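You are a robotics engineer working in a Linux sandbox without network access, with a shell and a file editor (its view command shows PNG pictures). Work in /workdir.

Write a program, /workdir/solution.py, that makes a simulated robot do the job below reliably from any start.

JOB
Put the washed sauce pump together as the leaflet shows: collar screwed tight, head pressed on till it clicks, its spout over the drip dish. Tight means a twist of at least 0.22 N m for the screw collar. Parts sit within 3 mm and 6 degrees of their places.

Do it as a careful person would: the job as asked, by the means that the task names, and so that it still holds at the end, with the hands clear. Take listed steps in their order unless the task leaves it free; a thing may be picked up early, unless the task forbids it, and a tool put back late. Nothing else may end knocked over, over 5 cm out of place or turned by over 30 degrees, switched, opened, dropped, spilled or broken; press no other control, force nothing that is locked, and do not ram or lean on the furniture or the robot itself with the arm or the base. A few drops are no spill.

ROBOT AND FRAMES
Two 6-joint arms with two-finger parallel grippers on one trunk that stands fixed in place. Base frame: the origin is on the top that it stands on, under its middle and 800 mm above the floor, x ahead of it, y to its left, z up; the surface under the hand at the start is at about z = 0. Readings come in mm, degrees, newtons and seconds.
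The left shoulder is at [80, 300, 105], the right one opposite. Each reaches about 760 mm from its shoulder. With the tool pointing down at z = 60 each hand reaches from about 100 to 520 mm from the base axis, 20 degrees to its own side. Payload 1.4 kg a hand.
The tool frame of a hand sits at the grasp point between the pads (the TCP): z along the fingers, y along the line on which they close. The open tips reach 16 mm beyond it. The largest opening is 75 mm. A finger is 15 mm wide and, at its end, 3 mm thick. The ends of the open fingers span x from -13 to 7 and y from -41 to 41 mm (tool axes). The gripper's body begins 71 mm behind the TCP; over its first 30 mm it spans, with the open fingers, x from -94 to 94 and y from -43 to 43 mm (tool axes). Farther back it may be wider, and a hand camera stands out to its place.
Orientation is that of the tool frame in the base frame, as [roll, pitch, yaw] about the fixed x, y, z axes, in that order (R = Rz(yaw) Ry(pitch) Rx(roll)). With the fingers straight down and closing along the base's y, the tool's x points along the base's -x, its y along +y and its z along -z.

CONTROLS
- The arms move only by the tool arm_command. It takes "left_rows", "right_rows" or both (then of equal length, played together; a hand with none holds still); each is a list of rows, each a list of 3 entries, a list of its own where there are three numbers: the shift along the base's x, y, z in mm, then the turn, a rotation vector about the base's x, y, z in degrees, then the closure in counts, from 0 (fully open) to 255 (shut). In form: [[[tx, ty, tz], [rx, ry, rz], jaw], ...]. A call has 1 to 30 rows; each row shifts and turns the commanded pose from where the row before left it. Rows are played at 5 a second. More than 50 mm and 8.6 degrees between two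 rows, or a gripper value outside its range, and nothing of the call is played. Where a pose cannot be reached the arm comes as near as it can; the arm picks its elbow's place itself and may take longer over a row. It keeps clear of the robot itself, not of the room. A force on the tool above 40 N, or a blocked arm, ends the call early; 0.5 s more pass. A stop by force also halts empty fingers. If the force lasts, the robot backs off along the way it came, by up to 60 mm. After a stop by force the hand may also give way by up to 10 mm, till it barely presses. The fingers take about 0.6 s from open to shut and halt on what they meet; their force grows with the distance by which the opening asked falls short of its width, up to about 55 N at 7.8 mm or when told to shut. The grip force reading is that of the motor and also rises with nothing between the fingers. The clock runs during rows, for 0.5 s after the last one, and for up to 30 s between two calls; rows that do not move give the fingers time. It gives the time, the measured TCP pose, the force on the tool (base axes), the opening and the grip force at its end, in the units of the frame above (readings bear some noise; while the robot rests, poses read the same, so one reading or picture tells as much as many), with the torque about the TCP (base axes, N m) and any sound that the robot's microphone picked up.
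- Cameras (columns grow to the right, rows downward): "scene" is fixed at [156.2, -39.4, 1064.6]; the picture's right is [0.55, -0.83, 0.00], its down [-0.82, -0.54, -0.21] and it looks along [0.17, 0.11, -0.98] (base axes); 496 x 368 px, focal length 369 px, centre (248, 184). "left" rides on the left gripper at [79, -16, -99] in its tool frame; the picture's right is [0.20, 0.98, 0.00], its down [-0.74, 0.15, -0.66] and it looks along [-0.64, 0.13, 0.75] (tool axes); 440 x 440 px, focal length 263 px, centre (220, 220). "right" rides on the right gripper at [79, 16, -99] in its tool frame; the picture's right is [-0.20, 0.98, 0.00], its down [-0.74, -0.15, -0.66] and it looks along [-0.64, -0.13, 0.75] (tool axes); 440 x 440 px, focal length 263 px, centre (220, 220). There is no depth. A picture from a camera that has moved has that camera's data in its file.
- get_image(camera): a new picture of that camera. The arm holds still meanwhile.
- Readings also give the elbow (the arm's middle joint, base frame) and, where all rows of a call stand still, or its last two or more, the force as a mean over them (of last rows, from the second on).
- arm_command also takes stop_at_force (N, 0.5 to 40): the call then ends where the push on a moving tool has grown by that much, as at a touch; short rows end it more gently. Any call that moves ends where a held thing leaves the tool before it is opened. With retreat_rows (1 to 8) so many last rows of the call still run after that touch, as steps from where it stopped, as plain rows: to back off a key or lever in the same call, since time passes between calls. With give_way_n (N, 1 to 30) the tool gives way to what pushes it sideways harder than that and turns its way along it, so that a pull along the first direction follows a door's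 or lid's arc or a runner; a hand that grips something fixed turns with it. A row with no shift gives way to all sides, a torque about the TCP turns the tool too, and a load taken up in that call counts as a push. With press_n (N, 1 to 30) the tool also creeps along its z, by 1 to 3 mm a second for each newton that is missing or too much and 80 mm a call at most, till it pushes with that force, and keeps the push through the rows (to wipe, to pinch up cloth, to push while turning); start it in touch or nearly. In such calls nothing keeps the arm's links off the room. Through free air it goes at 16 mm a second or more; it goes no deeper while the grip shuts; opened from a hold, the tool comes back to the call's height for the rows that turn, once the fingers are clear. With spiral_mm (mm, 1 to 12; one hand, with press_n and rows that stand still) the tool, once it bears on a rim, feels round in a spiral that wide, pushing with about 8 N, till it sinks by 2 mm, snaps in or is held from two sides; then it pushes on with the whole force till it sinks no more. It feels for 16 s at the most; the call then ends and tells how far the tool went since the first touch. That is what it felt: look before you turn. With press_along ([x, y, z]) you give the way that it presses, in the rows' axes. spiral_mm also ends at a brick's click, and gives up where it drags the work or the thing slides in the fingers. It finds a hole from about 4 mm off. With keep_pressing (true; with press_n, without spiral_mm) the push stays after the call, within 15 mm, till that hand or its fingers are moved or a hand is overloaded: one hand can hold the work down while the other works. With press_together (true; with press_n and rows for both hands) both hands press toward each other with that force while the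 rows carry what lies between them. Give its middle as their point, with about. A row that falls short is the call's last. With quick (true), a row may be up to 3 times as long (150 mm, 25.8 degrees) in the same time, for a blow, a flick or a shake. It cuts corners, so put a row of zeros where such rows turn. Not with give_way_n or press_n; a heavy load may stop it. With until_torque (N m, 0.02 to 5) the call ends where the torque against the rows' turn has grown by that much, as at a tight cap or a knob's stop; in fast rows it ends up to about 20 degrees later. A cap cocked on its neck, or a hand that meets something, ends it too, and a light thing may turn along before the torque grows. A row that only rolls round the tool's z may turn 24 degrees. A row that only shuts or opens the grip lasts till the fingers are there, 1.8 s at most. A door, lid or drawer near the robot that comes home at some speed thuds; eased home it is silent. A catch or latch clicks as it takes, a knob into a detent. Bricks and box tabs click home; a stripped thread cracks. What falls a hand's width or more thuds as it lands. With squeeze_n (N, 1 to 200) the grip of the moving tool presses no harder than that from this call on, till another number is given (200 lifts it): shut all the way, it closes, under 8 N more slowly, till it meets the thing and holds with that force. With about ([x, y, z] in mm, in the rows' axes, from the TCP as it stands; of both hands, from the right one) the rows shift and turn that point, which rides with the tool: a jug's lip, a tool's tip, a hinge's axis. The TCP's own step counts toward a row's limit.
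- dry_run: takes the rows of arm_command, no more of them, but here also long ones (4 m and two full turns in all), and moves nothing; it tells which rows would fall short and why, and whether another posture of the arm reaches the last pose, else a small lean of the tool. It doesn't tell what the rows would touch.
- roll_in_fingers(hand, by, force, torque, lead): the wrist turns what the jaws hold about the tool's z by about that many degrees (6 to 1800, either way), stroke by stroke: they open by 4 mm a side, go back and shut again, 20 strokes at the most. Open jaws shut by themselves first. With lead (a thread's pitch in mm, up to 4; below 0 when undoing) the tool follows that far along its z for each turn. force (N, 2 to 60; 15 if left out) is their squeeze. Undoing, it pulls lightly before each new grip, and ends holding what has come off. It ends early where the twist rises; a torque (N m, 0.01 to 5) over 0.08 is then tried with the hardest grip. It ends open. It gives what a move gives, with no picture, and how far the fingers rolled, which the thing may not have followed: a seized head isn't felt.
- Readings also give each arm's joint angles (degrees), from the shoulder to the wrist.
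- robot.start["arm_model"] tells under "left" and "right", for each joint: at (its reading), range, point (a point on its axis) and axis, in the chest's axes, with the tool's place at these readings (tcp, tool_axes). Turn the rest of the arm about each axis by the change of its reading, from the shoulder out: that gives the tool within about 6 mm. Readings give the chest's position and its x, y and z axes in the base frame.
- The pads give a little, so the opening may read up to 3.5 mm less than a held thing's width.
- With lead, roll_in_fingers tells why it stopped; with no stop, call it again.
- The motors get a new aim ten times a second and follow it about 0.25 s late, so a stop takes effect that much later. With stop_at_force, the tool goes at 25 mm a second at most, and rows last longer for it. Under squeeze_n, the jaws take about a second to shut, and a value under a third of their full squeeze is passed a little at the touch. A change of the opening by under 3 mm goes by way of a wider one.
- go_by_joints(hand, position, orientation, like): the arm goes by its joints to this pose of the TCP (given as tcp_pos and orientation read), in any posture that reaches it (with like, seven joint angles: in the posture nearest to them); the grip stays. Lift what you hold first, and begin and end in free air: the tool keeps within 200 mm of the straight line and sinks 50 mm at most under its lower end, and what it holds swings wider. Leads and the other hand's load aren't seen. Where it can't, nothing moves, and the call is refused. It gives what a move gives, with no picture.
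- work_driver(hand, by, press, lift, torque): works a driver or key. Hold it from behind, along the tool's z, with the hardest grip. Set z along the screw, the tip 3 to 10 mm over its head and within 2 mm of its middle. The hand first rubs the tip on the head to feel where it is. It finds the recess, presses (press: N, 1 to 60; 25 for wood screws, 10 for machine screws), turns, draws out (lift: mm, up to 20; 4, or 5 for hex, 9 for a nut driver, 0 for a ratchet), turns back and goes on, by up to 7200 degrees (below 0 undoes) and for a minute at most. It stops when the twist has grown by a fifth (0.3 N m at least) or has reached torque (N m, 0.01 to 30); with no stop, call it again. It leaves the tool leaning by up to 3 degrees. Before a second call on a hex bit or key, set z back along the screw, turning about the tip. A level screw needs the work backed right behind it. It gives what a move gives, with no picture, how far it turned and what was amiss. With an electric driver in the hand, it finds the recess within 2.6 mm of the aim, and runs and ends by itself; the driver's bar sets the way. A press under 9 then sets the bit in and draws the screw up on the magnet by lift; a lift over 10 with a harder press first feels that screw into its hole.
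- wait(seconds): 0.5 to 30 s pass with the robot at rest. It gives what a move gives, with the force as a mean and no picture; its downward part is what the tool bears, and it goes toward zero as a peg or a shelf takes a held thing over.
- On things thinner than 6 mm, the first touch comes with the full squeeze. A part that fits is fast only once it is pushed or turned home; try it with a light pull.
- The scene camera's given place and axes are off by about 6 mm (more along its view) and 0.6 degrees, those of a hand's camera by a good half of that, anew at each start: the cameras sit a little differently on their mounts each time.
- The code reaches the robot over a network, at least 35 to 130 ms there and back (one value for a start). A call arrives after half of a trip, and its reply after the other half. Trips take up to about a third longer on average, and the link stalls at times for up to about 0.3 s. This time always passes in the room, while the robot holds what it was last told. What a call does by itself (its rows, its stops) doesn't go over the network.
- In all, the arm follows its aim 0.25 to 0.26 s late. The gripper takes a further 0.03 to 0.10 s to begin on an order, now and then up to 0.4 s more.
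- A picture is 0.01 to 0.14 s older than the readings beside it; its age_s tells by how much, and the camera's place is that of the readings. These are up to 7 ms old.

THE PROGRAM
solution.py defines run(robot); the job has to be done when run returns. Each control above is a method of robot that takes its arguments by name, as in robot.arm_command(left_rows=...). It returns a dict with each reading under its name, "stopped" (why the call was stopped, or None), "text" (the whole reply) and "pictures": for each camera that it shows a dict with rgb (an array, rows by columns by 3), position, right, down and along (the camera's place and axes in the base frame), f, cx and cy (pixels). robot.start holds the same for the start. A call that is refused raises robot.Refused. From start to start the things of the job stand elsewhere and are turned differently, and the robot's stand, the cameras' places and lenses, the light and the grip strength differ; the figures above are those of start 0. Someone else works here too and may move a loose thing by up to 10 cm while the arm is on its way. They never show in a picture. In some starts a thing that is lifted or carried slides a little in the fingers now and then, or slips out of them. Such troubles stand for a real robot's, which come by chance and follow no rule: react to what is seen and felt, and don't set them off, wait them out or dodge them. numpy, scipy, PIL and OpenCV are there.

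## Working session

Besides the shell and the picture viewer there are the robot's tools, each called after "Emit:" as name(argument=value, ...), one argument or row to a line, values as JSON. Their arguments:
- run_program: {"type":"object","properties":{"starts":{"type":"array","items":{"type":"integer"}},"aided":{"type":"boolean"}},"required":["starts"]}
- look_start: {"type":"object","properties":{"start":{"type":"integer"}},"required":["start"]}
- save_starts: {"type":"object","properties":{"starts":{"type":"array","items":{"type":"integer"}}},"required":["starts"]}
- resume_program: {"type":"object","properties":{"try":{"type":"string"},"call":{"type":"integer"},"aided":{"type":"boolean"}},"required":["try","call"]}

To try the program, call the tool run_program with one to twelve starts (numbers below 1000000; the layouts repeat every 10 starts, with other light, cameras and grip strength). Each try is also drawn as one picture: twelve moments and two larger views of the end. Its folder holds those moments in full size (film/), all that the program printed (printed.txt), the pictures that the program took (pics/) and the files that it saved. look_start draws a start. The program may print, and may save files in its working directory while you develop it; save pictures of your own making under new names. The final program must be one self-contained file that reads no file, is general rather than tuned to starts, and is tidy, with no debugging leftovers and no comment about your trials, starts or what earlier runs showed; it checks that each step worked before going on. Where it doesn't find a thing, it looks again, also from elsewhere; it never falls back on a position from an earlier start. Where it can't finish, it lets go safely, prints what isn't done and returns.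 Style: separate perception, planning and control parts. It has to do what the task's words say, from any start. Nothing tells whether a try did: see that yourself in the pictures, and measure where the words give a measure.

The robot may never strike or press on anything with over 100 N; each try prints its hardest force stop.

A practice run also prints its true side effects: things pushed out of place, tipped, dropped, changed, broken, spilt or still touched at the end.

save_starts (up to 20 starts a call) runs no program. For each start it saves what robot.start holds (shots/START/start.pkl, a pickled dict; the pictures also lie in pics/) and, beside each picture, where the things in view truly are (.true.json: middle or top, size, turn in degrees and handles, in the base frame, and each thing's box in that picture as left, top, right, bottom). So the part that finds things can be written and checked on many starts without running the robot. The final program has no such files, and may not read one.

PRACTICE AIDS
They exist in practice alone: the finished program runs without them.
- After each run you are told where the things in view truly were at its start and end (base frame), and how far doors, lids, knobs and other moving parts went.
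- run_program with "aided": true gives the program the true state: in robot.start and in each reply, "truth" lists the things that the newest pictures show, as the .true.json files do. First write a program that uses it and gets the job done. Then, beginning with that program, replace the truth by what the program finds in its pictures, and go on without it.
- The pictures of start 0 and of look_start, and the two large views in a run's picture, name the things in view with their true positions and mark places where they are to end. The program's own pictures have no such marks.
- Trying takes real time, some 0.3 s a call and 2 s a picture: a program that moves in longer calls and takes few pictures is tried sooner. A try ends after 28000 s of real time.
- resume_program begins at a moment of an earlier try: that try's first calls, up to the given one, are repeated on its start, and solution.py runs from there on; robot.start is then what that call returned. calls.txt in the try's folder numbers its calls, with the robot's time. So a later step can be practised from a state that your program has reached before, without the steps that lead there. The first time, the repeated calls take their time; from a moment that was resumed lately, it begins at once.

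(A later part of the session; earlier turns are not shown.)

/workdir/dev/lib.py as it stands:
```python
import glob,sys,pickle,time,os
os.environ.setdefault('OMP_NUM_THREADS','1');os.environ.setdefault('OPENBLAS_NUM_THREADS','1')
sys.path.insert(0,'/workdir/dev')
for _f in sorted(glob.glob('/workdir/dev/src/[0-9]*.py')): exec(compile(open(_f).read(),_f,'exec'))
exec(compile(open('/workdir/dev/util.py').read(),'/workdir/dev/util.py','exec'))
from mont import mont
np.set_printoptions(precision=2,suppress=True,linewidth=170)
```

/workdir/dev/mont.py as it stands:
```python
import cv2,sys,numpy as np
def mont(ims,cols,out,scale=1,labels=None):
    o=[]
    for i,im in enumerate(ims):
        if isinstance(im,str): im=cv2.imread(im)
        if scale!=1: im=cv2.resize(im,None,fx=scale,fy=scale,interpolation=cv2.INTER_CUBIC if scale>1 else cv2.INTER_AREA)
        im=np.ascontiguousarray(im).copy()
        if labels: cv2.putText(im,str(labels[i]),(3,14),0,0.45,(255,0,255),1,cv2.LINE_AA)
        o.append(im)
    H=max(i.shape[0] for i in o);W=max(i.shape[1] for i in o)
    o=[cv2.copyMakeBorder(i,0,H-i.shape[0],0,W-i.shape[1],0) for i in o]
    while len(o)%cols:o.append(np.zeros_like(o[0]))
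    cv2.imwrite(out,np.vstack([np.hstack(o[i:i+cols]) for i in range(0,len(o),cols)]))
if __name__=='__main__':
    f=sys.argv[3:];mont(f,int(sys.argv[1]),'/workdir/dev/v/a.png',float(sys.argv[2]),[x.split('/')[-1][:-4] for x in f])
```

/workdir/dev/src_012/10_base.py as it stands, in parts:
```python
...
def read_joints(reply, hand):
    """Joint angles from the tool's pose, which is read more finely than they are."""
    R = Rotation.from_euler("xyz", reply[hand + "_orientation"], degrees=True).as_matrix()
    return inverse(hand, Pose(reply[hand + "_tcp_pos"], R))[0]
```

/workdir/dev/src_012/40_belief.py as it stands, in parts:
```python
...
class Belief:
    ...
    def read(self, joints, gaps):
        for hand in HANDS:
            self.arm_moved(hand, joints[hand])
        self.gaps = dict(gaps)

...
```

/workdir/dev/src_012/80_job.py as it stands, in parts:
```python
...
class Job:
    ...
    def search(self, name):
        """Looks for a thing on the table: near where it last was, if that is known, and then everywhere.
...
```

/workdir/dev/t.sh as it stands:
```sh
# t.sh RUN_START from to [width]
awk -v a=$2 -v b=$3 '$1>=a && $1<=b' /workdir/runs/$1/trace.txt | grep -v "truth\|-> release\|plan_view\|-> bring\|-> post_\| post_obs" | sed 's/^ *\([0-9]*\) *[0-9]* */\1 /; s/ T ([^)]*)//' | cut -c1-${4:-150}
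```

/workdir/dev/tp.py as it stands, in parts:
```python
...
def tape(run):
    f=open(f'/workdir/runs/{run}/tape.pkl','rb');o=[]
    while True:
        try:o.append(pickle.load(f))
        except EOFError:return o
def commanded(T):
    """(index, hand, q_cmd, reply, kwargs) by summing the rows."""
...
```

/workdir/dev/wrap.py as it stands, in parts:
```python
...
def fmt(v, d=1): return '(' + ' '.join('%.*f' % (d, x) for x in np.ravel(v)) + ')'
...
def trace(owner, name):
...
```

```bash
cd /workdir/dev; cat tp.py; cat > tg.py <<'E'
from tp import *
import re
for s in sys.argv[1:]:
    L=open(f'/workdir/runs/{s}/trace.txt').read().split('\n')
    a=[int(l.split()[0]) for l in L if re.search(r'\d+ +screw_collar',l)];b=[int(l.split()[0]) for l in L if 'fit head' in l]
    if not a: continue
    T=tape(s);o=[]
    for n in range(a[0],b[0]+16):
        name,k,r=T[n];tr={x['name']:x for x in r.get('truth',[])}
        if name=='get_image':
            g=lambda m:tr.get(m,{});c=g('screw collar');l=g('pump lid')
            if c and l:o.append('%d:%d/%d z%d %s'%(n,c['yaw'],l['yaw'],c['centre'][2]-l['centre'][2],fmt(l['centre'][:2],0)))
        elif 'until_torque' in k and r['stopped']: o.append('STOP'+re.search(r'row (\d+)',r['stopped']).group(1))
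        for l in L:
            if l.startswith('%3d '%n) and ' bear' in l and n<b[0]: o.append('b'+l.split()[-1][:-1])
    print(s,' '.join(o))
E
python3 tg.py 012_start3{0,1,2,5,6,8,9}
```

```text
from lib import *
def tape(run):
    f=open(f'/workdir/runs/{run}/tape.pkl','rb');o=[]
    while True:
        try:o.append(pickle.load(f))
        except EOFError:return o
def commanded(T):
    """(index, hand, q_cmd, reply, kwargs) by summing the rows."""
    c={h:forward(h,read_joints(T[0][2],h)) for h in HANDS};o=[]
    for i,(n,k,r) in enumerate(T):
        for h in HANDS:
            if h+'_rows' in k:
                for t,w,j in k[h+'_rows']:c[h]=c[h].nudged(np.r_[t,rad(w)])
                if r['stopped'] or 'press_n' in k:c[h]=forward(h,read_joints(r,h))
                else:o.append((i,h,inverse(h,c[h])[0],r,k))
    return o
def jac(h,q):
    p,a,t=chain(h,q);return np.vstack([np.cross(a,t.p-p).T/1000,a.T])Traceback (most recent call last):
  File "/workdir/dev/tg.py", line 12, in <module>
    if c and l:o.append('%d:%d/%d z%d %s'%(n,c['yaw'],l['yaw'],c['centre'][2]-l['centre'][2],fmt(l['centre'][:2],0)))
                                                                                             ^^^
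NameError: name 'fmt' is not defined
```

```bash
cd /workdir/dev; echo "
def fmt(v,d=1): return '('+' '.join('%.*f'%(d,x) for x in np.ravel(v))+')'" >> tp.py; python3 tg.py 012_start3{0,1,2,5,6,8,9}
```

```text
012_start30 225:-158/-96 z22 (345 -152) 228:-158/-96 z22 (345 -152) 233:93/-98 z21 (345 -151) 239:-17/-98 z20 (345 -151) 245:-126/-98 z19 (345 -151) 251:124/-98 z18 (345 -151) 257:14/-97 z17 (345 -150) 263:-95/-98 z16 (345 -151) 269:155/-97 z15 (345 -151) 275:45/-97 z14 (345 -151) 281:-67/-98 z13 (345 -150) STOP16 287:-167/-99 z12 (343 -148) b-0.14 b-0.13 b-0.28 b-0.31 b-0.28 b-0.33 b-0.30 b-0.32 b-0.11 STOP3 302:-174/-102 z12 (342 -147) b-0.08 b-0.14 b-0.30 b-0.31 b-0.34 b-0.30 b-0.35 b-0.39 b-0.06 316:-177/-103 z13 (343 -147) 318:-177/-103 z13 (343 -147) 322:-177/-103 z13 (343 -147) 325:-177/-103 z13 (343 -147) 326:-177/-103 z13 (343 -147) 328:-177/-103 z13 (343 -147)
012_start31 286:96/24 z21 (220 -82) 289:96/24 z21 (220 -82) 294:-4/24 z21 (220 -82) 300:-103/23 z20 (220 -81) 306:157/23 z19 (220 -81) 312:57/23 z18 (221 -81) 318:-42/23 z17 (220 -82) 324:-141/24 z17 (220 -81) 330:121/24 z16 (220 -81) 336:20/23 z15 (220 -81) 342:-78/23 z14 (220 -81) 348:-178/23 z13 (220 -81) STOP16 354:87/24 z12 (220 -81) b-0.14 b-0.30 b-0.21 b-0.34 b-0.30 b-0.36 b-0.33 b-0.30 b-0.08 STOP3 369:85/24 z13 (220 -83) b-0.04 b-0.15 b-0.32 b-0.38 b-0.05 378:82/22 z12 (221 -83) 380:82/22 z12 (221 -83) 386:82/22 z12 (221 -83) 389:82/22 z12 (221 -83) 390:82/22 z12 (221 -83)
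012_start32 251:147/-128 z21 (365 -147) 254:147/-128 z21 (365 -147) 259:28/-129 z21 (365 -149) 265:-89/-128 z20 (366 -148) 271:153/-128 z18 (366 -148) 277:35/-129 z17 (365 -147) 283:-82/-128 z16 (366 -148) 289:159/-128 z16 (365 -148) 295:39/-128 z14 (364 -147) 301:-81/-128 z13 (364 -147) 307:160/-128 z12 (364 -147) STOP6 313:136/-127 z13 (365 -146) b-0.10 b-0.21 b-0.30 b-0.33 b-0.38 b-0.17 323:133/-129 z12 (365 -147) 325:133/-129 z12 (365 -147) 331:133/-129 z12 (365 -147) 334:133/-129 z12 (365 -147) 335:133/-129 z12 (365 -147)
012_start35 308:-94/154 z22 (339 -187) 311:-94/154 z22 (339 -187) 316:158/153 z20 (340 -187) 322:49/153 z20 (340 -187) 328:-60/153 z19 (340 -187) 334:-169/152 z18 (340 -186) 340:82/152 z17 (340 -187) 346:-26/153 z16 (340 -186) 352:-136/153 z15 (340 -187) 358:115/152 z15 (340 -187) 364:7/152 z14 (340 -187) 370:-102/152 z13 (339 -186) STOP3 376:-105/154 z12 (338 -183) b-0.08 b-0.11 b-0.32 b-0.28 b-0.33 b-0.41 b-0.09 387:-108/152 z13 (339 -187) 389:-108/152 z13 (339 -187) 394:-108/152 z13 (339 -187) 397:-108/152 z13 (339 -187) 398:-108/152 z13 (339 -187) 400:-108/152 z13 (339 -187)
012_start36 276:-151/-90 z21 (284 -129) 279:-151/-90 z21 (284 -129) 284:100/-90 z20 (284 -129) 290:-9/-90 z19 (283 -130) 296:-120/-91 z19 (283 -130) 302:132/-91 z18 (283 -130) 308:22/-91 z16 (283 -130) 314:-88/-91 z16 (283 -130) 320:164/-91 z15 (283 -130) 326:55/-91 z14 (283 -130) 332:-55/-91 z13 (283 -130) STOP17 338:-160/-90 z12 (284 -129) b-0.14 b-0.14 b-0.24 b-0.23 b-0.35 b-0.30 b-0.28 b-0.25 b-0.19 STOP2 353:-163/-89 z13 (283 -130) b-0.12 b-0.28 b-0.42 b-0.11 361:-164/-90 z12 (284 -130) 363:-164/-90 z12 (284 -130) 369:-164/-90 z12 (284 -130) 372:-164/-90 z12 (284 -130) 373:-164/-90 z12 (284 -130)
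012_start38 255:-28/91 z21 (287 -136) 258:-28/91 z21 (287 -136) 263:-135/91 z21 (287 -136) 269:118/92 z20 (287 -136) 275:8/92 z18 (287 -136) 281:-101/92 z17 (287 -136) 287:149/92 z17 (287 -136) 293:39/92 z16 (287 -135) 299:-72/92 z15 (287 -136) 305:176/92 z14 (286 -135) 311:65/92 z13 (287 -135) STOP17 317:-36/93 z12 (287 -136) b-0.05 b-0.18 b-0.27 b-0.20 b-0.25 b-0.25 b-0.24 b-0.34 b-0.20 STOP2 332:-39/92 z13 (286 -136) b-0.22 b-0.34 b-0.33 b-0.34 b-0.40 b-0.16 342:-42/91 z12 (287 -136) 344:-42/91 z12 (287 -136) 349:-42/91 z12 (287 -136) 352:-42/91 z12 (287 -136) 353:-42/91 z12 (287 -136) 355:-42/91 z12 (287 -136)
012_start39 287:-27/-94 z21 (264 -125) 290:-27/-94 z21 (264 -125) 295:-136/-95 z21 (263 -125) 301:115/-95 z19 (263 -125) 307:7/-95 z19 (264 -125) 313:-102/-95 z18 (263 -125) 319:149/-94 z17 (264 -125) 325:40/-94 z16 (264 -125) 331:-68/-94 z15 (264 -124) 337:-176/-94 z14 (264 -125) 343:76/-94 z13 (264 -125) 349:-31/-95 z12 (264 -125) STOP3 355:-38/-93 z12 (263 -125) b-0.13 b-0.14 b-0.31 b-0.32 b-0.34 b-0.34 b-0.29 b-0.37 b-0.16 368:-41/-95 z12 (263 -125) 370:-41/-95 z12 (263 -125) 376:-41/-95 z12 (263 -125) 379:-41/-95 z12 (263 -125) 380:-41/-95 z12 (263 -125)
```

```bash
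cd /workdir; for s in 30 31 32 35 36 38 39; do echo "== $s"; grep truth runs/012_start$s/trace.txt | tail -9 | grep -v "board\|spring\|ball" | cut -c18-140; done; dev/t.sh 012_start30 346 370 170
```

```text
== 30
lid [343.0, -147.0, 152.0] -103.0 2 belief off (-4.4 3.1 2.3) rel (0.0 32.2 90.5)(-0.6 -0.5)1
barrel [343.0, -147.0, 126.0] -21.0 2 belief off (-5.3 3.3 1.6) rel (0.7 -0.4 -56.2)(-0.1 -0.0)160
piston [342.0, -149.0, 179.0] -125.0 2 belief off (-2.8 4.0 2.2) rel (0.1 -0.1 60.1)(0.3 0.7)0
dish [261.0, -125.0, 66.0] 77.0 2 belief off (-4.3 2.9 1.0) rel (0.4 -51.3 6.6)(-0.2 -0.2)-180
collar [343.0, -148.0, 165.0] -177.0 2 belief off (-4.2 3.4 1.5) rel (0.4 0.1 16.8)(0.1 -0.2)120
head [310.0, -142.0, 217.0] -104.0 3 belief off (-1.4 3.2 -0.5) rel (-0.4 34.7 150.4)(0.3 0.9)-0
== 31
lid [221.0, -83.0, 153.0] 22.0 2 belief off (-7.7 1.7 1.2) rel (-0.7 31.7 90.4)(-0.5 0.1)-0
barrel [221.0, -82.0, 126.0] -60.0 2 belief off (-7.9 1.7 1.5) rel (-0.1 -0.1 -56.2)(0.1 0.2)-30
piston [221.0, -85.0, 180.0] -33.0 5 belief off (-6.6 2.8 1.2) rel (0.2 0.1 60.3)(-0.7 0.1)-0
dish [252.0, -157.0, 62.0] -157.0 2 belief off (-5.7 4.0 -1.1) rel (-0.9 -52.1 6.0)(-0.5 0.1)-0
collar [221.0, -83.0, 165.0] 82.0 2 belief off (-7.5 1.8 1.7) rel (0.3 0.5 17.0)(-0.4 0.1)50
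head [235.0, -119.0, 213.0] 24.0 7 belief off (-6.6 3.1 -0.1) rel (-0.1 32.4 152.7)(6.0 -2.6)0
== 32
lid [365.0, -148.0, 153.0] -129.0 3 belief off (-3.6 2.4 1.6) rel (0.8 32.3 91.8)(0.2 -0.1)-180
barrel [365.0, -147.0, 126.0] 7.0 3 belief off (-3.3 2.3 2.2) rel (-0.5 -0.1 -56.0)(0.2 0.5)-20
piston [364.0, -150.0, 180.0] -11.0 3 belief off (-3.1 3.1 1.5) rel (-0.2 0.1 59.9)(-0.3 -0.7)0
dish [299.0, -93.0, 68.0] 52.0 3 belief off (-2.5 4.7 -0.8) rel (1.2 -52.0 6.5)(-0.5 -0.2)179
collar [365.0, -148.0, 165.0] 133.0 3 belief off (-3.8 1.6 2.5) rel (-0.2 0.1 17.4)(0.7 -0.3)-51
head [337.0, -133.0, 219.0] -127.0 5 belief off (-0.9 3.4 -0.5) rel (1.6 34.4 153.4)(0.7 0.5)-0
== 35
lid [339.0, -187.0, 153.0] 152.0 3 belief off (2.6 -0.5 1.2) rel (0.1 31.8 91.0)(0.0 -0.2)0
barrel [340.0, -186.0, 127.0] -61.0 3 belief off (2.0 -1.6 0.6) rel (0.9 -0.9 -56.0)(-0.3 -0.1)80
piston [340.0, -190.0, 180.0] 65.0 5 belief off (2.0 0.9 0.9) rel (-0.0 0.1 59.8)(-0.2 0.1)-0
dish [302.0, -256.0, 62.0] 153.0 3 belief off (-1.5 -1.7 0.2) rel (0.5 -52.2 6.0)(-0.1 0.0)-0
collar [340.0, -188.0, 166.0] -108.0 3 belief off (1.5 0.3 1.0) rel (-0.3 0.3 17.4)(0.4 0.9)29
head [325.0, -223.0, 213.0] -26.0 7 belief off (-0.1 -0.1 1.6) rel (1.8 29.0 153.1)(4.1 2.8)-2
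== 36
lid [284.0, -130.0, 154.0] -90.0 0 belief off (0.1 -3.2 -0.5) rel (-0.4 32.9 90.6)(-0.1 -0.1)180
barrel [284.0, -130.0, 127.0] 52.0 0 belief off (0.2 -3.0 -0.2) rel (0.4 0.0 -56.2)(0.2 -0.1)-130
piston [284.0, -129.0, 180.0] 131.0 0 belief off (0.9 -3.9 0.3) rel (0.1 0.1 60.0)(-0.3 0.3)-0
dish [200.0, -130.0, 66.0] -89.0 0 belief off (0.2 -3.4 -0.8) rel (0.1 -50.9 6.6)(0.1 -0.1)-179
collar [284.0, -130.0, 166.0] -164.0 0 belief off (0.2 -3.4 -0.2) rel (-0.2 0.1 16.8)(0.6 -0.5)-150
head [251.0, -129.0, 219.0] -91.0 3 belief off (-0.5 -2.7 -0.5) rel (-1.5 32.2 152.5)(-1.6 0.7)-1
== 38
lid [287.0, -136.0, 154.0] 91.0 0 belief off (16.3 6.3 0.6) rel (0.3 32.4 90.4)(-0.3 0.2)-1
barrel [287.0, -137.0, 127.0] 80.0 0 belief off (16.5 7.4 0.9) rel (-0.1 0.1 -56.2)(-0.2 -0.1)40
piston [287.0, -136.0, 180.0] 27.0 0 belief off (16.8 6.8 1.4) rel (0.0 0.0 60.0)(0.0 0.0)0
dish [203.0, -139.0, 66.0] -89.0 0 belief off (16.1 3.1 0.3) rel (0.6 -52.1 6.7)(0.1 -0.1)180
collar [287.0, -136.0, 166.0] -41.0 0 belief off (16.4 6.1 1.0) rel (0.1 -0.1 16.9)(-0.4 1.1)0
head [254.0, -137.0, 219.0] -89.0 3 belief off (16.4 5.5 4.6) rel (1.2 30.6 153.0)(-7.9 -0.3)-0
== 39
lid [263.0, -125.0, 154.0] -95.0 0 belief off (-7.4 -1.1 -0.0) rel (-0.1 32.6 90.8)(0.1 0.1)-180
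barrel [264.0, -126.0, 127.0] 86.0 0 belief off (-8.7 -0.1 0.3) rel (-0.0 0.7 -56.2)(0.5 0.2)-50
piston [263.0, -126.0, 180.0] 160.0 0 belief off (-6.9 -0.6 1.0) rel (-0.1 -0.3 60.2)(1.0 -0.4)-0
dish [180.0, -118.0, 66.0] 87.0 0 belief off (-8.6 -0.4 -0.4) rel (-0.5 -52.0 6.8)(-0.2 -0.5)1
collar [263.0, -125.0, 166.0] -41.0 0 belief off (-7.3 -0.8 0.4) rel (0.3 0.0 16.9)(0.9 -0.1)-60
head [230.0, -122.0, 218.0] -96.0 1 belief off (-6.1 -0.9 -0.7) rel (0.2 34.2 152.4)(0.4 -0.1)-0bash: dev/t.sh: Permission denied
```

```bash
cd /workdir; chmod +x dev/t.sh; for s in 30 31 32 34 35 36 38 39; do echo "$s $(grep 'truth stand' runs/012_start$s/trace.txt | sed 's/.*off//; s/rel.*//' | tr -d '\n' | sed 's/\.[0-9]//g')";  done; echo; dev/t.sh 012_start34 128 186 190
```

```text
30  (-3 2 0)  (-3 3 1)  (-3 2 2)  (-3 2 1)  (-3 2 1)  (-3 2 1)  (-3 2 1)  (-4 2 1)  (-2 4 2)  (-4 3 2) 
31  (-5 1 1)  (-5 1 1)  (-5 2 1)  (-5 1 2)  (-6 2 2)  (-6 1 2)  (-5 1 2)  (-6 2 1)  (-5 2 2)  (-6 1 1)  (-6 1 1) 
32  (-4 1 1)  (-2 1 1)  (-3 1 1)  (-3 1 1)  (-3 1 0)  (-4 2 -0)  (-3 2 0)  (-4 1 0)  (-2 3 0)  (-2 3 1) 
34  (-6 -2 1)  (-5 -3 0)  (-5 -2 0)  (-6 -2 0)  (-6 -2 0)  (-6 -2 1)  (-6 -2 1)  (-6 -2 1)  (-6 -2 1)  (-6 -2 1)  (-6 -2 1) 
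35  (1 -1 0)  (0 -1 1)  (1 -1 0)  (1 -1 1)  (1 -1 1)  (1 -1 1)  (2 -0 1)  (1 -1 1)  (1 -1 1)  (1 -1 1)  (0 -2 1)  (0 -2 1) 
36  (-0 -3 -0)  (-0 -3 -0)  (-0 -3 -0)  (-1 -3 -0)  (-1 -3 0)  (-1 -3 0)  (-1 -3 0)  (-1 -3 0)  (-0 -3 0)  (-0 -3 0)  (0 -3 0)  (0 -3 0) 
38  (16 5 0)  (16 5 0)  (15 5 1)  (16 6 0)  (16 5 1)  (16 5 0)  (15 6 1)  (16 5 1)  (16 5 0)  (16 5 1)  (16 5 1) 
39  (-8 -0 -0)  (-7 -0 0)  (-8 -1 0)  (-8 -1 -0)  (-8 -1 0)  (-8 -0 0)  (-8 -0 0)  (-8 -1 0)  (-8 -0 0)  (-8 -0 0) 

128 look r stan:NO lid:0.86/152 barr:0.89/65 pist:0.82/82
129 look l stan:NO lid:0.82/139
129 release barrel@(0.1 -1.0 15.1)(0.0 0.1)0
130 . r 6 at (301.3 -141.6 191.9) lag (0.9 -0.1 1.5) (0.2 -0.4 0.1) F (0.0 -1.0 -0.5) gap 59.9 0.1   
131 . r 10 at (277.8 -143.3 218.8) lag (-0.0 0.3 1.2) (0.2 -0.4 -0.0) F (-0.1 0.1 -0.6) gap 59.9 0.1   
132 look r boar:0.84/109 lid:0.84/134 barr:0.96/68 pist:0.75/81
133 look l stan:NO lid:0.77/128 barr:0.85/66
133 -> insert None barrel 
133 fit ball
133 plan_transfer ball .
133 -> plan_transfer [left m13.0 w14 b12 lean-36,None] 0.4s
133 take ball left m13.0 w14 b12 lean-36
134 . r 13 at (247.1 -398.0 282.8) lag (1.6 1.5 -0.3) (0.1 -0.3 -0.2) F (0.3 0.4 -0.4) gap 59.9 0.0   
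135 . l 20 at (346.6 186.1 132.5) lag (5.1 -7.1 16.3) (2.3 -2.0 -1.1) F (0.2 -1.3 1.1) gap 35.9 0.1   
136 look l boar:0.84/56 head:NO spri:0.83/108 ball:NO
136 shows ball True
137 . l 14 at (362.2 197.8 105.7) lag (3.3 -5.3 15.6) (2.5 -2.0 -0.2) F (0.7 -1.5 0.5) gap 35.9 0.1   
138 look l boar:0.96/50 head:NO spri:0.54/118 ball:NO
138 shows ball False
138 !! Lost the ball is not where it was
138 !! Lost the ball is not where it was
138 recover .
139 . l 6 at (362.3 197.9 106.2) lag (-0.2 0.1 0.3) (0.1 0.2 -0.2) F (-0.2 0.0 0.2) gap 59.7 0.1   
140 . l 10 at (343.5 186.6 133.1) lag (0.2 -0.0 -0.3) (0.1 0.0 -0.2) F (-0.2 -0.5 0.1) gap 59.7 0.0   
140 search ball
140 tour . 150.00
141 . l 18 at (324.5 222.1 227.8) lag (0.3 1.2 0.2) (0.1 0.3 0.3) F (-0.4 0.4 -1.0) gap 74.5 0.0   
143 . l 12 at (391.6 219.6 239.0) lag (-0.4 -0.0 1.3) (0.0 0.1 0.2) F (0.6 -0.9 0.2) gap 74.5 0.0   
145 . l 7 at (318.0 140.8 232.9) lag (1.0 -2.3 1.1) (-0.3 0.2 -0.2) F (0.4 -0.6 -0.4) gap 74.5 0.1   
147 . l 27 at (254.7 222.6 219.9) lag (0.3 0.4 0.9) (0.3 -0.3 -0.0) F (1.2 -0.3 0.5) gap 74.5 0.1   
149 . l 12 at (307.2 290.0 205.3) lag (0.0 -1.5 0.4) (-0.0 -0.3 -0.3) F (-1.0 -0.5 -1.5) gap 74.5 0.1   
151 . l 7 at (358.8 253.3 212.2) lag (-1.2 0.3 -0.1) (0.5 0.0 0.0) F (-1.2 -1.8 -0.2) gap 74.5 0.0   
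153 locate (379.8 146.1 47.9)(-0.1 0.2)-92 ball .
153 -> locate [0.79,(375.8 213.0 54.5)(0.0 0.0)0] 0.9s
153 fit ball
153 plan_transfer ball .
153 -> plan_transfer [right m12.2 w14 b12 lean-43,None] 0.3s
153 take ball right m12.2 w14 b12 lean-43
154 . l 21 at (269.2 303.2 388.1) lag (-0.9 -0.5 -0.5) (-0.2 0.1 0.1) F (-0.3 -0.7 2.8) gap 74.5 0.0   
156 . r 31 at (343.7 182.6 115.5) lag (1.8 -1.4 4.4) (0.7 -0.2 0.1) F (0.5 -1.2 -0.7) gap 35.7 0.0   
157 look r boar:0.95/55 head:NO spri:0.68/177 ball:0.71/14
158 . r 14 at (360.5 197.9 85.5) lag (1.8 -0.6 -1.3) (0.3 -0.3 0.1) F (2.4 7.0 2.0) gap 35.7 0.1   
159 look r head:NO spri:0.64/98 ball:NO
159 shows ball False
159 !! Lost the ball is not where it was
159 !! Lost the ball is not where it was
159 recover .
160 . r 6 at (357.5 198.8 84.7) lag (-1.8 -0.0 -0.7) (-0.1 0.2 0.2) F (-0.8 -0.8 -1.3) gap 60.1 0.1   
161 . r 10 at (339.5 184.3 110.0) lag (0.3 1.2 -0.1) (0.1 0.2 -0.1) F (2.4 6.1 1.7) gap 60.1 0.0   
161 search ball
161 tour . 150.00
163 . r 31 at (246.0 -399.2 285.7) lag (1.0 -0.2 2.8) (-0.0 -0.5 0.0) F (-0.3 0.4 0.8) gap 60.1 0.0   
164 . l 10 at (287.6 163.8 218.4) lag (1.8 -0.6 1.7) (0.1 -0.9 -0.0) F (-0.2 0.4 0.2) gap 74.5 0.0   
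166 . l 16 at (323.8 221.4 227.0) lag (-0.4 0.5 -0.5) (-0.4 0.5 0.0) F (0.3 1.0 -1.0) gap 74.5 0.1   
168 . l 13 at (316.3 142.7 232.7) lag (-0.8 -0.3 0.9) (-0.4 0.4 0.3) F (0.5 -0.2 0.6) gap 74.5 0.1   
170 . l 7 at (383.8 202.9 213.0) lag (-0.2 -1.2 -0.4) (0.0 0.7 -0.2) F (1.1 -1.4 0.1) gap 74.5 0.1   
173 . l 37 at (307.9 291.0 206.4) lag (1.0 -0.4 1.6) (0.5 -0.3 -0.5) F (1.0 -0.1 0.9) gap 74.5 0.0   
175 . l 7 at (357.8 252.7 211.6) lag (-2.0 -0.2 -0.6) (0.6 0.1 0.2) F (-1.2 -0.7 -0.9) gap 74.5 0.0   
177 locate (379.7 146.1 48.0)(-0.1 0.2)-92 ball .
177 -> locate [0.74,(375.8 212.9 54.4)(0.0 0.0)0] 0.8s
177 fit ball
177 plan_transfer ball .
177 -> plan_transfer [left m11.4 w14 b12 lean-36,None] 0.3s
177 take ball left m11.4 w14 b12 lean-36
178 . l 22 at (339.3 219.7 116.7) lag (0.9 -0.2 0.4) (-0.4 0.0 -0.1) F (2.0 -0.8 1.0) gap 35.7 0.0   
179 look l boar:0.88/129 head:NO pist:0.68/69 spri:0.68/206 ball:NO
179 shows ball True
180 . l 14 at (358.5 214.9 94.6) lag (1.3 -1.2 5.4) (-0.6 -0.9 -0.3) F (1.6 -0.6 3.7) gap 35.7 0.1   
181 look l boar:0.80/119 head:NO pist:0.70/69 spri:0.76/181 ball:NO
181 shows ball True
182 . l 11 at (382.2 208.3 93.2) lag (12.7 -5.3 22.1) (-1.5 -4.4 -0.0) F (-5.3 1.5 9.4) gap 35.7 0.2   
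183 . l 16 at (398.4 206.6 91.0) lag (41.8 -11.9 42.0) (-3.7 -11.6 0.5) F (0.7 -0.1 9.6) gap 35.8 0.5   
184 . l 19 at (386.5 208.8 88.0) lag (58.8 -16.5 58.7) (-5.3 -16.3 0.7) F (0.3 -0.7 11.1) gap 35.8 0.3   
185 . l 5 at (372.0 214.9 69.1) lag (43.9 -10.8 39.4) (-2.8 -11.8 0.0) F (-0.7 0.3 8.0) gap 0.0 39.6   
185 !! Lost the ball is not where it was
185 !! Lost the ball is not where it was
185 recover .
186 . l 6 at (372.0 214.4 69.3) lag (43.9 -11.3 39.6) (-2.7 -11.7 -0.1) F (-0.3 -0.2 7.6) gap 24.3 0.1   
```

```bash
cd /workdir/dev; cat ov.py; grep -m12 "truth\|locate" ../runs/012_start34/trace.txt | cut -c10-150; grep "truth" ../runs/012_start34/trace.txt | head -10 | cut -c10-150; python3 ov.py 012_start34 3 0.5 0,0,880,880 136 138 157 159 179 181
```

```text
import cv2,sys,glob
from mont import mont
# ov.py RUN cols scale x0,y0,x1,y1 n n n
r=sys.argv[1];x0,y0,x1,y1=map(int,sys.argv[4].split(','))
f=[glob.glob('/workdir/runs/%s/ov/%03d_*.jpg'%(r,int(n)))[0] for n in sys.argv[5:]]
mont([cv2.imread(x)[y0:y1,x0:x1] for x in f],int(sys.argv[2]),'/workdir/dev/v/a.png',float(sys.argv[3]),[x.split('/')[-1][:-4] for x in f])
 locate (379.7 147.0 47.9)(0.0 0.0)-92 stand .
 -> locate [1.04,(305.7 -107.2 50.2)(0.7 1.4)173] 28.2s
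 locate (379.6 146.6 47.9)(0.0 0.0)-92 lid .
 -> locate [1.15,(449.8 198.6 54.4)(0.2 -0.1)88] 11.5s
 locate (379.5 146.6 47.9)(-0.0 0.1)-92 head .
 -> locate [1.07,(342.0 300.1 46.1)(-1.6 4.3)-76] 21.5s
 locate (379.7 146.1 47.8)(-0.0 0.1)-92 dish .
 -> locate [1.19,(264.0 183.3 55.1)(-0.0 0.2)80] 15.6s
 locate (379.7 146.1 47.8)(-0.1 0.1)-92 collar .
 -> locate [1.11,(277.7 52.5 55.2)(-0.0 1.8)-0] 1.7s
 locate (379.7 146.1 47.8)(-0.1 0.1)-92 barrel .
 -> locate [0.95,(546.3 -25.4 47.5)(-0.2 -0.1)0] 1.7s
   truth stand [313.0, -106.0, 98.0] 174.0 2 belief off (-6.3 -2.2 1.1) rel (305.6 -107.3 49.2)(1.0 1.3)173
   truth lid [453.0, 203.0, 69.0] -92.0 0 belief off (-3.1 -5.1 -0.2) rel (450.0 198.0 54.3)(0.4 -0.3)88
   truth barrel [551.0, -20.0, 92.0] -71.0 0 belief off (-4.9 -5.3 -0.4) rel (546.2 -25.3 47.6)(-0.0 -0.0)-0
   truth ball [378.0, 217.0, 61.0] -59.0 0 belief off (-2.2 -4.1 0.9) rel (375.8 212.9 54.9)(0.0 -0.0)-0
   truth spring [337.0, 128.0, 74.0] 172.0 0 belief off (-2.8 -3.1 2.1) rel (334.1 125.0 56.1)(0.3 0.4)0
   truth piston [572.0, 33.0, 86.0] 144.0 0 belief off (-4.8 -5.9 -0.6) rel (567.8 27.2 48.0)(0.1 -1.0)-0
   truth dish [266.0, 186.0, 64.0] -99.0 0 belief off (-2.2 -2.7 1.4) rel (263.6 183.4 55.4)(0.5 0.9)80
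   truth collar [282.0, 55.0, 64.0] 126.0 0 belief off (-4.1 -2.5 0.9) rel (277.6 52.5 54.9)(0.1 1.9)-0
   truth head [312.0, 297.0, 62.0] -78.0 4 belief off (-1.5 -3.0 4.0) rel (341.9 299.3 46.4)(-3.1 4.9)-79
   truth board [383.0, 150.0, 66.0] -92.0 0 belief off (-3.3 -4.0 -0.3) rel (379.7 146.0 47.7)(-0.1 0.1)-92
```

View /workdir/dev/v/a.png

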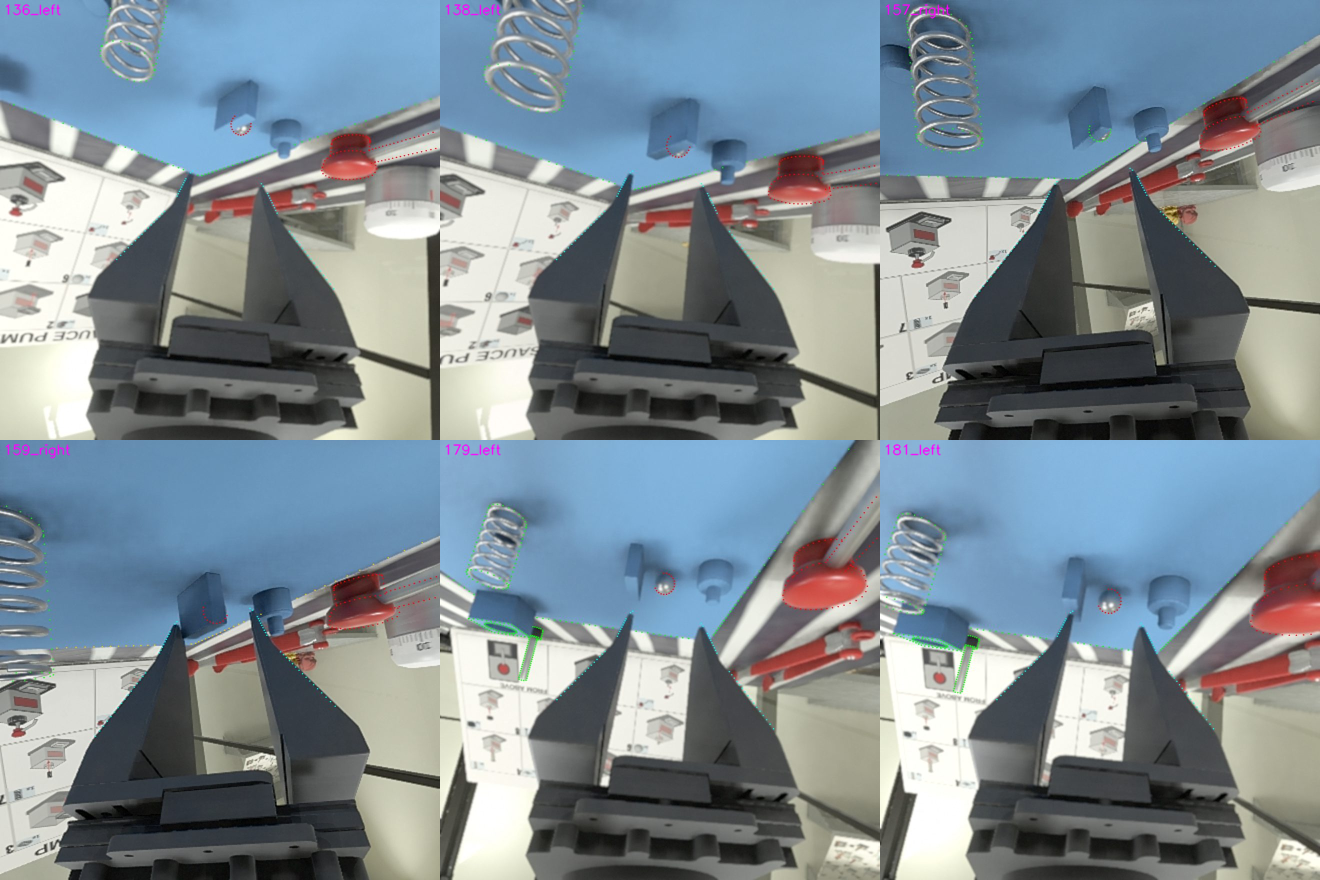

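```bash
cd /workdir/dev; grep " \. l " ../runs/012_start34/trace.txt | awk '$1>95 && $1<140' | cut -c1-150; python3 - <<'E'
from tp import *
T=tape('012_start34')
print(T[135][2]['text'][:900]); print(T[135][2]['left_joint angles'])
for i,h,q,r,k in commanded(T):
    if h=='left' and 100<i<140: print(i,np.degrees(q).round(1),np.degrees(read_joints(r,h)-q).round(1))
E
```

```text
 96  218     . l 11 at (305.0 -132.3 184.5) lag (0.9 -0.2 -2.2) (-0.0 -0.0 -0.1) F (1.6 -1.5 -0.6) T (0.03 0.01 0.02) gap 37.5 50.3   
 97  221     . l 11 at (302.3 -132.0 186.2) lag (-1.8 0.1 -0.6) (0.2 0.0 0.0) F (4.8 -6.9 0.3) T (0.06 0.07 -0.04) gap 37.5 50.5   
 98  223     . l 11 at (305.4 -130.8 176.1) lag (1.7 1.3 4.4) (-0.4 -0.1 -0.0) F (4.9 -6.5 3.3) T (0.05 0.02 0.13) gap 37.5 50.7   
 99  225     . l 6 at (303.8 -131.5 172.4) lag (1.7 1.8 2.3) (-0.2 -0.0 0.4) F (-0.9 -0.5 -2.8) T (-0.02 0.01 -0.01) gap 37.5 50.4   
100  227    . l 7 at (304.5 -130.8 171.2) lag (0.9 1.3 6.4) (-0.5 -0.1 0.5) F (-1.3 1.6 -1.8) T (0.08 -0.04 0.13) gap 37.5 50.7   
103  230    . l 6 at (305.5 -137.0 181.2) lag (2.5 -4.4 16.1) (-2.7 -1.2 0.0) F (-0.3 0.8 -0.2) T (0.01 0.01 0.01) gap 61.7 0.1   
104  232    . l 11 at (307.0 -121.4 222.4) lag (3.4 -5.7 14.1) (-2.9 -1.2 -0.2) F (1.6 -1.7 1.1) T (0.03 0.01 0.02) gap 61.7 0.1   
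107  238   . l 20 at (273.1 297.8 404.8) lag (3.5 -5.5 16.0) (1.4 -3.2 -0.0) F (0.7 0.5 1.7) T (0.00 0.02 -0.05) gap 61.7 0.1   
119  264    . l 15 at (349.6 -13.7 288.0) lag (2.6 -3.0 16.3) (-3.0 -0.7 -0.2) F (-0.5 1.2 -1.0) T (0.02 0.03 -0.01) gap 74.8 0.0   
135  291   . l 20 at (346.6 186.1 132.5) lag (5.1 -7.1 16.3) (2.3 -2.0 -1.1) F (0.2 -1.3 1.1) T (-0.01 -0.02 -0.02) gap 35.9 0.1   
137  295   . l 14 at (362.2 197.8 105.7) lag (3.3 -5.3 15.6) (2.5 -2.0 -0.2) F (0.7 -1.5 0.5) T (0.01 0.04 -0.02) gap 35.9 0.1   
139  297  . l 6 at (362.3 197.9 106.2) lag (-0.2 0.1 0.3) (0.1 0.2 -0.2) F (-0.2 0.0 0.2) T (0.00 -0.05 0.01) gap 59.7 0.1   
t: 290.9
left_tcp_pos: [349.1, 189.1, 128.2]
left_orientation: [-179.6, 36.8, -150.1]
left_wrist_force: [0.2, -1.3, 1.1]
left_wrist_torque: [-0.01, -0.02, -0.02]
left_finger_gap: 35.9
left_finger_force: 0.1
left_joint angles: [31.4, -5.4, 0.0, 111.6, 53.7, 121.5, 55.5]
left_elbow: [57.4, 302.2, 367.1]
right_tcp_pos: [256.5, -398.6, 289.8]
right_orientation: [179.7, 42.2, 159.6]
right_wrist_force: [0.6, 0.7, -0.1]
right_wrist_torque: [0.01, -0.01, -0.05]
right_finger_gap: 59.9
right_finger_force: 0.0
right_joint angles: [-30.5, -27.8, 0.0, 92.5, 73.6, 82.9, -7.5]
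right_elbow: [-28.5, -248.8, 340.1]
left joints allow a turn about the tool's z of: [190.0, -60.0]
chest position: [-0.2, -0.0, 105.1]
chest axes: [[1.0, 0.0, 0.0], [0.0, 1.0, 0.0], [0.0, 0.0, 1.0]]
[31.4, -5.4, 0.0, 111.6, 53.7, 121.5, 55.5]
103 [-55.1  30.1 -31.7  55.8 -20.   22.1] [ 0.   0.3 -0.7  0.7  0.2 -0.2]
104 [-53.5  26.7 -35.4  60.4 -21.5  23. ] [ 0.1  0.4 -0.2  0.1 -0.1 -0. ]
107 [ -1.7 -31.7 -11.7  68.3   2.1   0.3] [-0.4  0.1 -0.  -0.2  0.4  0.1]
119 [-35.2   6.6 -15.8  52.9 -40.2  43.2] [ 0.3  0.  -0.3  0.6  0.  -0.2]
135 [-31.6  -6.   22.3  53.9  32.1 -56.4] [ 0.3  0.6 -0.7 -0.3 -0.6  0.9]
137 [-28.1  -4.   26.8  45.1  31.2 -52.4] [ 0.1  0.5 -0.5  0.3  0.  -0.2]
139 [-28.1  -4.   26.8  45.1  31.2 -52.4] [ 0.1  0.5 -0.6  0.5 -0.   0. ]
```

```bash
cd /workdir/dev; ./t.sh 012_start35 96 128 170 | grep -v " tour\|^1[12][0-9] \. "; echo; ./t.sh 012_start35 254 292 170 | grep -v " tour\|^2[78][0-9] \. "; grep "truth" ../runs/012_start35/trace.txt | awk '($1>110 && $1<135 && $4=="lid") || ($1>265 && $1<295 && $4=="collar")' | cut -c1-150
```

```text
96 . r 29 at (407.3 105.0 137.1) lag (2.5 0.2 7.1) (0.6 -0.7 -0.4) F (-1.2 -1.2 -0.2) gap 60.9 0.1   
97 look r boar:NO lid:0.80/197 head:NO spri:NO
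98 . r 14 at (409.1 124.4 103.5) lag (0.8 1.2 1.4) (0.5 -0.5 -0.0) F (0.9 0.9 -0.1) gap 60.9 0.1   
99 look r lid:0.83/186 head:NO spri:NO
100 . r 10 at (410.6 134.7 88.0) lag (-0.4 -1.1 3.6) (0.1 -0.2 -0.1) F (-4.4 -4.5 -2.2) gap 60.9 0.0   
101 . r 7 at (412.8 136.7 84.6) lag (1.3 -0.2 3.8) (0.2 -0.3 -0.1) F (1.1 0.8 -0.6) gap 60.9 0.1   
102 . r 6 at (412.9 136.2 84.2) lag (3.1 0.4 3.7) (0.6 -0.4 -0.3) F (-2.9 -2.8 -0.8) gap 60.9 0.1   
103 . r 5 at (411.7 136.7 84.5) lag (1.9 0.9 4.0) (0.7 -0.3 -0.2) F (0.0 1.6 1.0) gap 37.8 51.4   
103 lift lid 45.00
104 . r 11 at (409.0 130.0 110.7) lag (-0.8 -5.8 -14.8) (-2.4 1.6 -0.3) F (2.6 2.3 -1.2) gap 37.8 51.7   
104 -> lift None lid 
105 look r boar:NO lid:0.86/148~(-0.7 0.2 0.4 1.3) spri:NO
105 insert lid
105 bring lid stand (0.0 32.0 90.0)(0.0 0.0)0 10 0 2
106 . r 21 at (422.8 16.0 191.2) lag (85.2 202.5 -4.7) (-0.4 3.0 69.4) F (-1.9 -1.9 -1.7) gap 0.0 39.9  stopped in row 9 (right hand): the held thing left the tool; the c
106 !! Stopped stopped in row 9 (right hand): the held thing left the tool; the commanded pose is now the measured one
106 !! Stopped stopped in row 9 (right hand): the held thing left the tool; the commanded pose is now the measured one
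106 !! Stopped stopped in row 9 (right hand): the held thing left the tool; the commanded pose is now the measured one
106 recover .
106 note_slip lid@(-17.9 222.1 11.0)(-6.3 1.6)69
107 . r 1 at (423.4 17.0 190.5) lag (0.6 1.0 -0.7) (-0.1 0.2 0.2) F (0.4 0.9 1.2) gap 38.9 0.0   
108 . r 6 at (423.3 16.9 188.4) lag (0.5 0.9 -2.8) (-0.3 0.4 0.1) F (-1.3 -0.7 -0.8) gap 62.6 0.0   
109 . r 9 at (409.4 9.7 217.1) lag (0.4 2.5 -1.7) (-0.1 0.1 0.3) F (3.1 2.3 2.9) gap 62.6 0.0   
109 -> note_slip . lid 
109 search lid
124 locate (344.7 89.3 47.9)(-0.0 0.1)-90 lid .
124 -> locate [1.09,(416.4 97.2 54.2)(-0.1 -0.2)79] 3.6s
124 fit lid
124 plan_transfer lid .
124 -> plan_transfer [right m12.0 w39 b10 lean-36,None] 0.4s
124 take lid right m12.0 w39 b10 lean-36
126 look r boar:0.76/93 lid:0.76/193 head:0.70/74
128 look r boar:0.55/69 lid:0.85/156 head:NO

254 look l lid:0.76/131 barr:0.95/58
254 -> insert None piston 
254 fit collar
254 plan_transfer collar .
254 -> plan_transfer [right m13.9 w52 b9 lean-30,None] 0.5s
254 take collar right m13.9 w52 b9 lean-30
255 . l 19 at (274.1 302.4 389.1) lag (0.9 -2.8 -0.1) (0.2 0.1 0.0) F (0.0 0.3 -1.9) gap 74.9 0.0   
256 . r 24 at (258.8 34.0 123.3) lag (1.0 1.2 3.2) (0.8 -0.1 0.3) F (0.5 -0.3 1.3) gap 74.7 0.1   
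257 look r boar:0.73/33 head:NO coll:0.91/102
258 . r 14 at (246.1 46.8 91.8) lag (-0.2 0.2 0.2) (0.1 0.3 -0.0) F (-1.5 -1.3 -1.4) gap 74.7 0.2   
259 look r head:0.58/57 coll:0.80/102
260 . r 10 at (238.5 55.2 75.0) lag (0.1 0.0 2.2) (0.4 0.1 -0.0) F (-0.8 -1.1 -0.2) gap 74.7 0.1   
261 . r 6 at (238.5 56.0 72.8) lag (0.2 0.9 2.2) (0.4 -0.1 -0.1) F (1.6 1.2 0.7) gap 74.7 0.0   
262 . r 5 at (238.6 56.2 72.4) lag (0.3 1.1 1.8) (0.5 -0.1 0.0) F (0.9 1.2 0.2) gap 50.2 51.7   
262 lift collar 45.00
263 . r 11 at (238.7 56.1 115.3) lag (0.3 1.1 -0.2) (0.1 0.2 -0.2) F (0.1 0.0 0.2) gap 0.1 38.0  stopped in row 11 (right hand): the held thing left the tool; the command
263 !! Stopped stopped in row 11 (right hand): the held thing left the tool; the commanded pose is now the measured one
263 !! Stopped stopped in row 11 (right hand): the held thing left the tool; the commanded pose is now the measured one
263 recover .
263 note_slip collar
264 . r 1 at (238.8 56.4 114.9) lag (0.1 0.3 -0.4) (0.1 -0.1 -0.1) F (1.0 0.9 -0.2) gap 52.1 0.0   
265 . r 6 at (238.2 56.3 114.9) lag (-0.5 0.2 -0.4) (0.1 -0.1 0.1) F (1.1 1.5 0.4) gap 75.1 0.1   
266 . r 10 at (248.8 43.4 142.9) lag (-1.0 0.5 -2.1) (-0.4 0.1 0.3) F (-3.0 -5.5 -3.7) gap 75.1 0.1   
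266 -> note_slip . collar 
266 search collar
267 . r 30 at (254.0 -399.3 292.9) lag (0.4 1.5 -0.6) (-0.1 0.2 0.6) F (0.1 0.4 -0.3) gap 75.1 0.0   
268 . l 13 at (227.9 158.9 200.0) lag (1.1 -3.7 3.4) (-0.1 -0.6 0.2) F (-0.3 -0.1 1.0) gap 74.9 0.0   
282 locate (344.7 89.3 47.9)(-0.0 0.1)-90 collar .
282 -> locate [1.08,(240.4 59.6 54.5)(0.1 0.6)0] 0.8s
282 fit collar
282 plan_transfer collar .
282 -> plan_transfer [right m13.5 w52 b9 lean-30,None] 0.4s
282 take collar right m13.5 w52 b9 lean-30
284 look r boar:0.74/175 head:0.66/77 coll:0.88/102
286 look r boar:0.73/164 head:NO coll:0.85/102
290 . r 5 at (234.9 56.8 72.8) lag (-0.3 2.4 1.1) (0.2 -0.3 0.2) F (1.2 -0.3 0.6) gap 50.2 51.4   
290 lift collar 45.00
291 . r 11 at (233.2 55.0 114.5) lag (-2.2 0.8 -2.3) (-0.4 0.4 0.2) F (-2.2 -3.7 -1.1) gap 50.2 51.1   
291 -> lift None collar 
292 look r boar:0.71/210 head:NO coll:0.89/73
292 insert collar
292 bring collar lid (0.0 0.0 26.0)(0.0 0.0)0 39 0 36
124  320     truth lid [414.0, 98.0, 69.0] -101.0 0 belief off (2.4 -0.7 -0.2) rel (416.4 97.2 54.3)(-0.2 -0.1)79
282  661     truth collar [238.0, 60.0, 64.0] -100.0 0 belief off (2.5 -0.5 0.4) rel (240.4 59.5 54.4)(0.1 0.5)0
```

```bash
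cd /workdir/dev; ./t.sh 012_start36 70 100 170 | grep -v " tour\|^[89][0-9] \. "; grep "truth" ../runs/012_start36/trace.txt | awk '($1>80 && $1<100 && $4=="dish")' | cut -c1-150;  ./t.sh 012_start38 124 150 170 | grep -v " tour\|^1[34][0-9] \. "; grep "truth ball" ../runs/012_start38/trace.txt | head -6 | cut -c1-150
```

```text
70 look r boar:0.94/16 lid:0.94/197 head:0.81/107
71 . r 14 at (355.4 124.1 102.5) lag (0.5 0.4 -1.2) (0.5 0.2 -0.1) F (-0.5 -1.7 -0.4) gap 61.2 0.1   
72 look r lid:0.90/191 head:0.74/88
73 . r 9 at (359.0 134.4 87.4) lag (0.6 0.1 2.8) (0.2 -0.3 0.0) F (-0.6 -0.4 -0.1) gap 61.2 0.0   
74 . r 6 at (359.0 133.4 83.6) lag (1.1 -0.8 1.6) (0.0 0.2 -0.2) F (1.0 1.2 2.8) gap 61.2 0.1   
75 . r 6 at (357.3 135.2 84.6) lag (-0.1 0.1 1.4) (0.1 -0.0 -0.1) F (-0.3 -1.0 -0.3) gap 61.2 0.1   
76 . r 5 at (357.3 135.1 84.7) lag (-0.1 0.0 1.5) (0.0 -0.2 -0.2) F (0.6 0.1 -0.2) gap 37.7 57.8   
76 lift lid 45.00
77 . r 11 at (357.6 135.4 126.6) lag (0.1 0.5 -1.4) (-0.3 0.0 -0.1) F (-0.8 0.2 -0.5) gap 0.1 44.7  stopped in row 11 (right hand): the held thing left the tool; the comm
77 !! Stopped stopped in row 11 (right hand): the held thing left the tool; the commanded pose is now the measured one
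77 !! Stopped stopped in row 11 (right hand): the held thing left the tool; the commanded pose is now the measured one
77 recover .
77 note_slip lid
78 . r 1 at (357.6 135.3 126.6) lag (0.0 -0.1 0.0) (-0.0 -0.1 -0.1) F (1.2 -0.2 -0.3) gap 39.2 0.0   
79 . r 6 at (357.7 135.3 126.6) lag (0.1 -0.1 0.0) (-0.0 -0.1 -0.1) F (-0.2 0.3 0.4) gap 63.0 0.0   
80 -> note_slip . lid 
80 search lid
95 locate (292.9 86.9 47.0)(-0.1 0.1)-90 lid .
95 -> locate [1.18,(354.8 136.0 53.8)(0.0 -0.1)84] 3.2s
95 fit lid
95 plan_transfer lid .
95 -> plan_transfer [left m14.5 w39 b10 lean-30,None] 0.4s
95 take lid left m14.5 w39 b10 lean-30
98 look l boar:0.84/113 stan:0.74/89 lid:0.95/197 head:0.75/68 barr:0.59/109 dish:NO pist:0.70/82 coll:1.00/13 ball:0.75/20
100 look l boar:0.79/101 stan:NO lid:0.89/192 head:0.61/57 pist:0.71/83 ball:0.79/19
 95  228     truth dish [200.0, -130.0, 66.0] -89.0 0 belief off (0.6 -3.3 -0.7) rel (0.4 -50.0 6.6)(0.6 -0.7)-179
124 look l stan:0.84/107 lid:0.72/135 barr:0.78/65 dish:0.90/39 pist:0.71/49
124 -> insert None barrel 
124 fit ball
124 plan_transfer ball .
124 -> plan_transfer [left m12.4 w14 b12 lean-36,None] 0.4s
124 take ball left m12.4 w14 b12 lean-36
125 . r 12 at (273.5 -403.8 309.5) lag (1.5 -0.4 1.4) (-0.0 -0.5 -0.2) F (0.0 1.3 -2.0) gap 58.9 0.1   
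126 . l 8 at (204.7 -6.1 120.6) lag (4.1 -4.6 10.6) (-2.4 -1.4 0.1) F (1.9 -1.5 1.7) gap 35.6 0.1   
127 look l stan:0.53/240 lid:NO dish:NO ball:NO
127 shows ball True
128 . l 14 at (206.6 -25.4 95.6) lag (2.1 -4.3 12.1) (-2.6 -1.2 -0.0) F (0.6 0.1 0.0) gap 35.6 0.0   
129 look l stan:0.55/154 dish:0.62/85 ball:NO
129 shows ball False
129 !! Lost the ball is not where it was
129 !! Lost the ball is not where it was
129 recover .
131 search ball
145 locate (301.5 97.1 47.9)(0.0 0.1)-88 ball .
145 -> locate [0.94,(207.6 -40.3 48.8)(-0.0 -0.0)0] 0.8s
145 fit ball
145 plan_transfer ball .
145 -> plan_transfer [left m10.2 w14 b12 lean-36,None] 0.3s
145 take ball left m10.2 w14 b12 lean-36
148 look l stan:0.54/204 dish:NO ball:NO
148 shows ball True
150 look l stan:0.59/106 dish:0.68/91 ball:NO
150 shows ball True
 41   85    truth ball [194.0, -44.0, 55.0] -140.0 0 belief off (13.3 3.6 0.1) rel (207.3 -40.4 48.1)(-0.0 -0.0)0
 67  163   truth ball [194.0, -44.0, 55.0] -140.0 0 belief off (13.9 4.3 0.1) rel (207.9 -39.7 48.1)(-0.0 -0.0)0
 94  215   truth ball [194.0, -44.0, 55.0] -140.0 0 belief off (13.9 4.2 0.1) rel (207.9 -39.8 48.1)(-0.0 -0.0)0
124  274   truth ball [194.0, -44.0, 55.0] -140.0 0 belief off (14.0 4.2 0.1) rel (208.0 -39.8 48.1)(-0.0 -0.0)0
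145  315     truth ball [194.0, -44.0, 55.0] -140.0 0 belief off (13.5 3.7 0.9) rel (207.5 -40.3 48.9)(-0.0 -0.0)0
169  372   truth ball [287.0, -137.0, 94.0] -171.0 45
```

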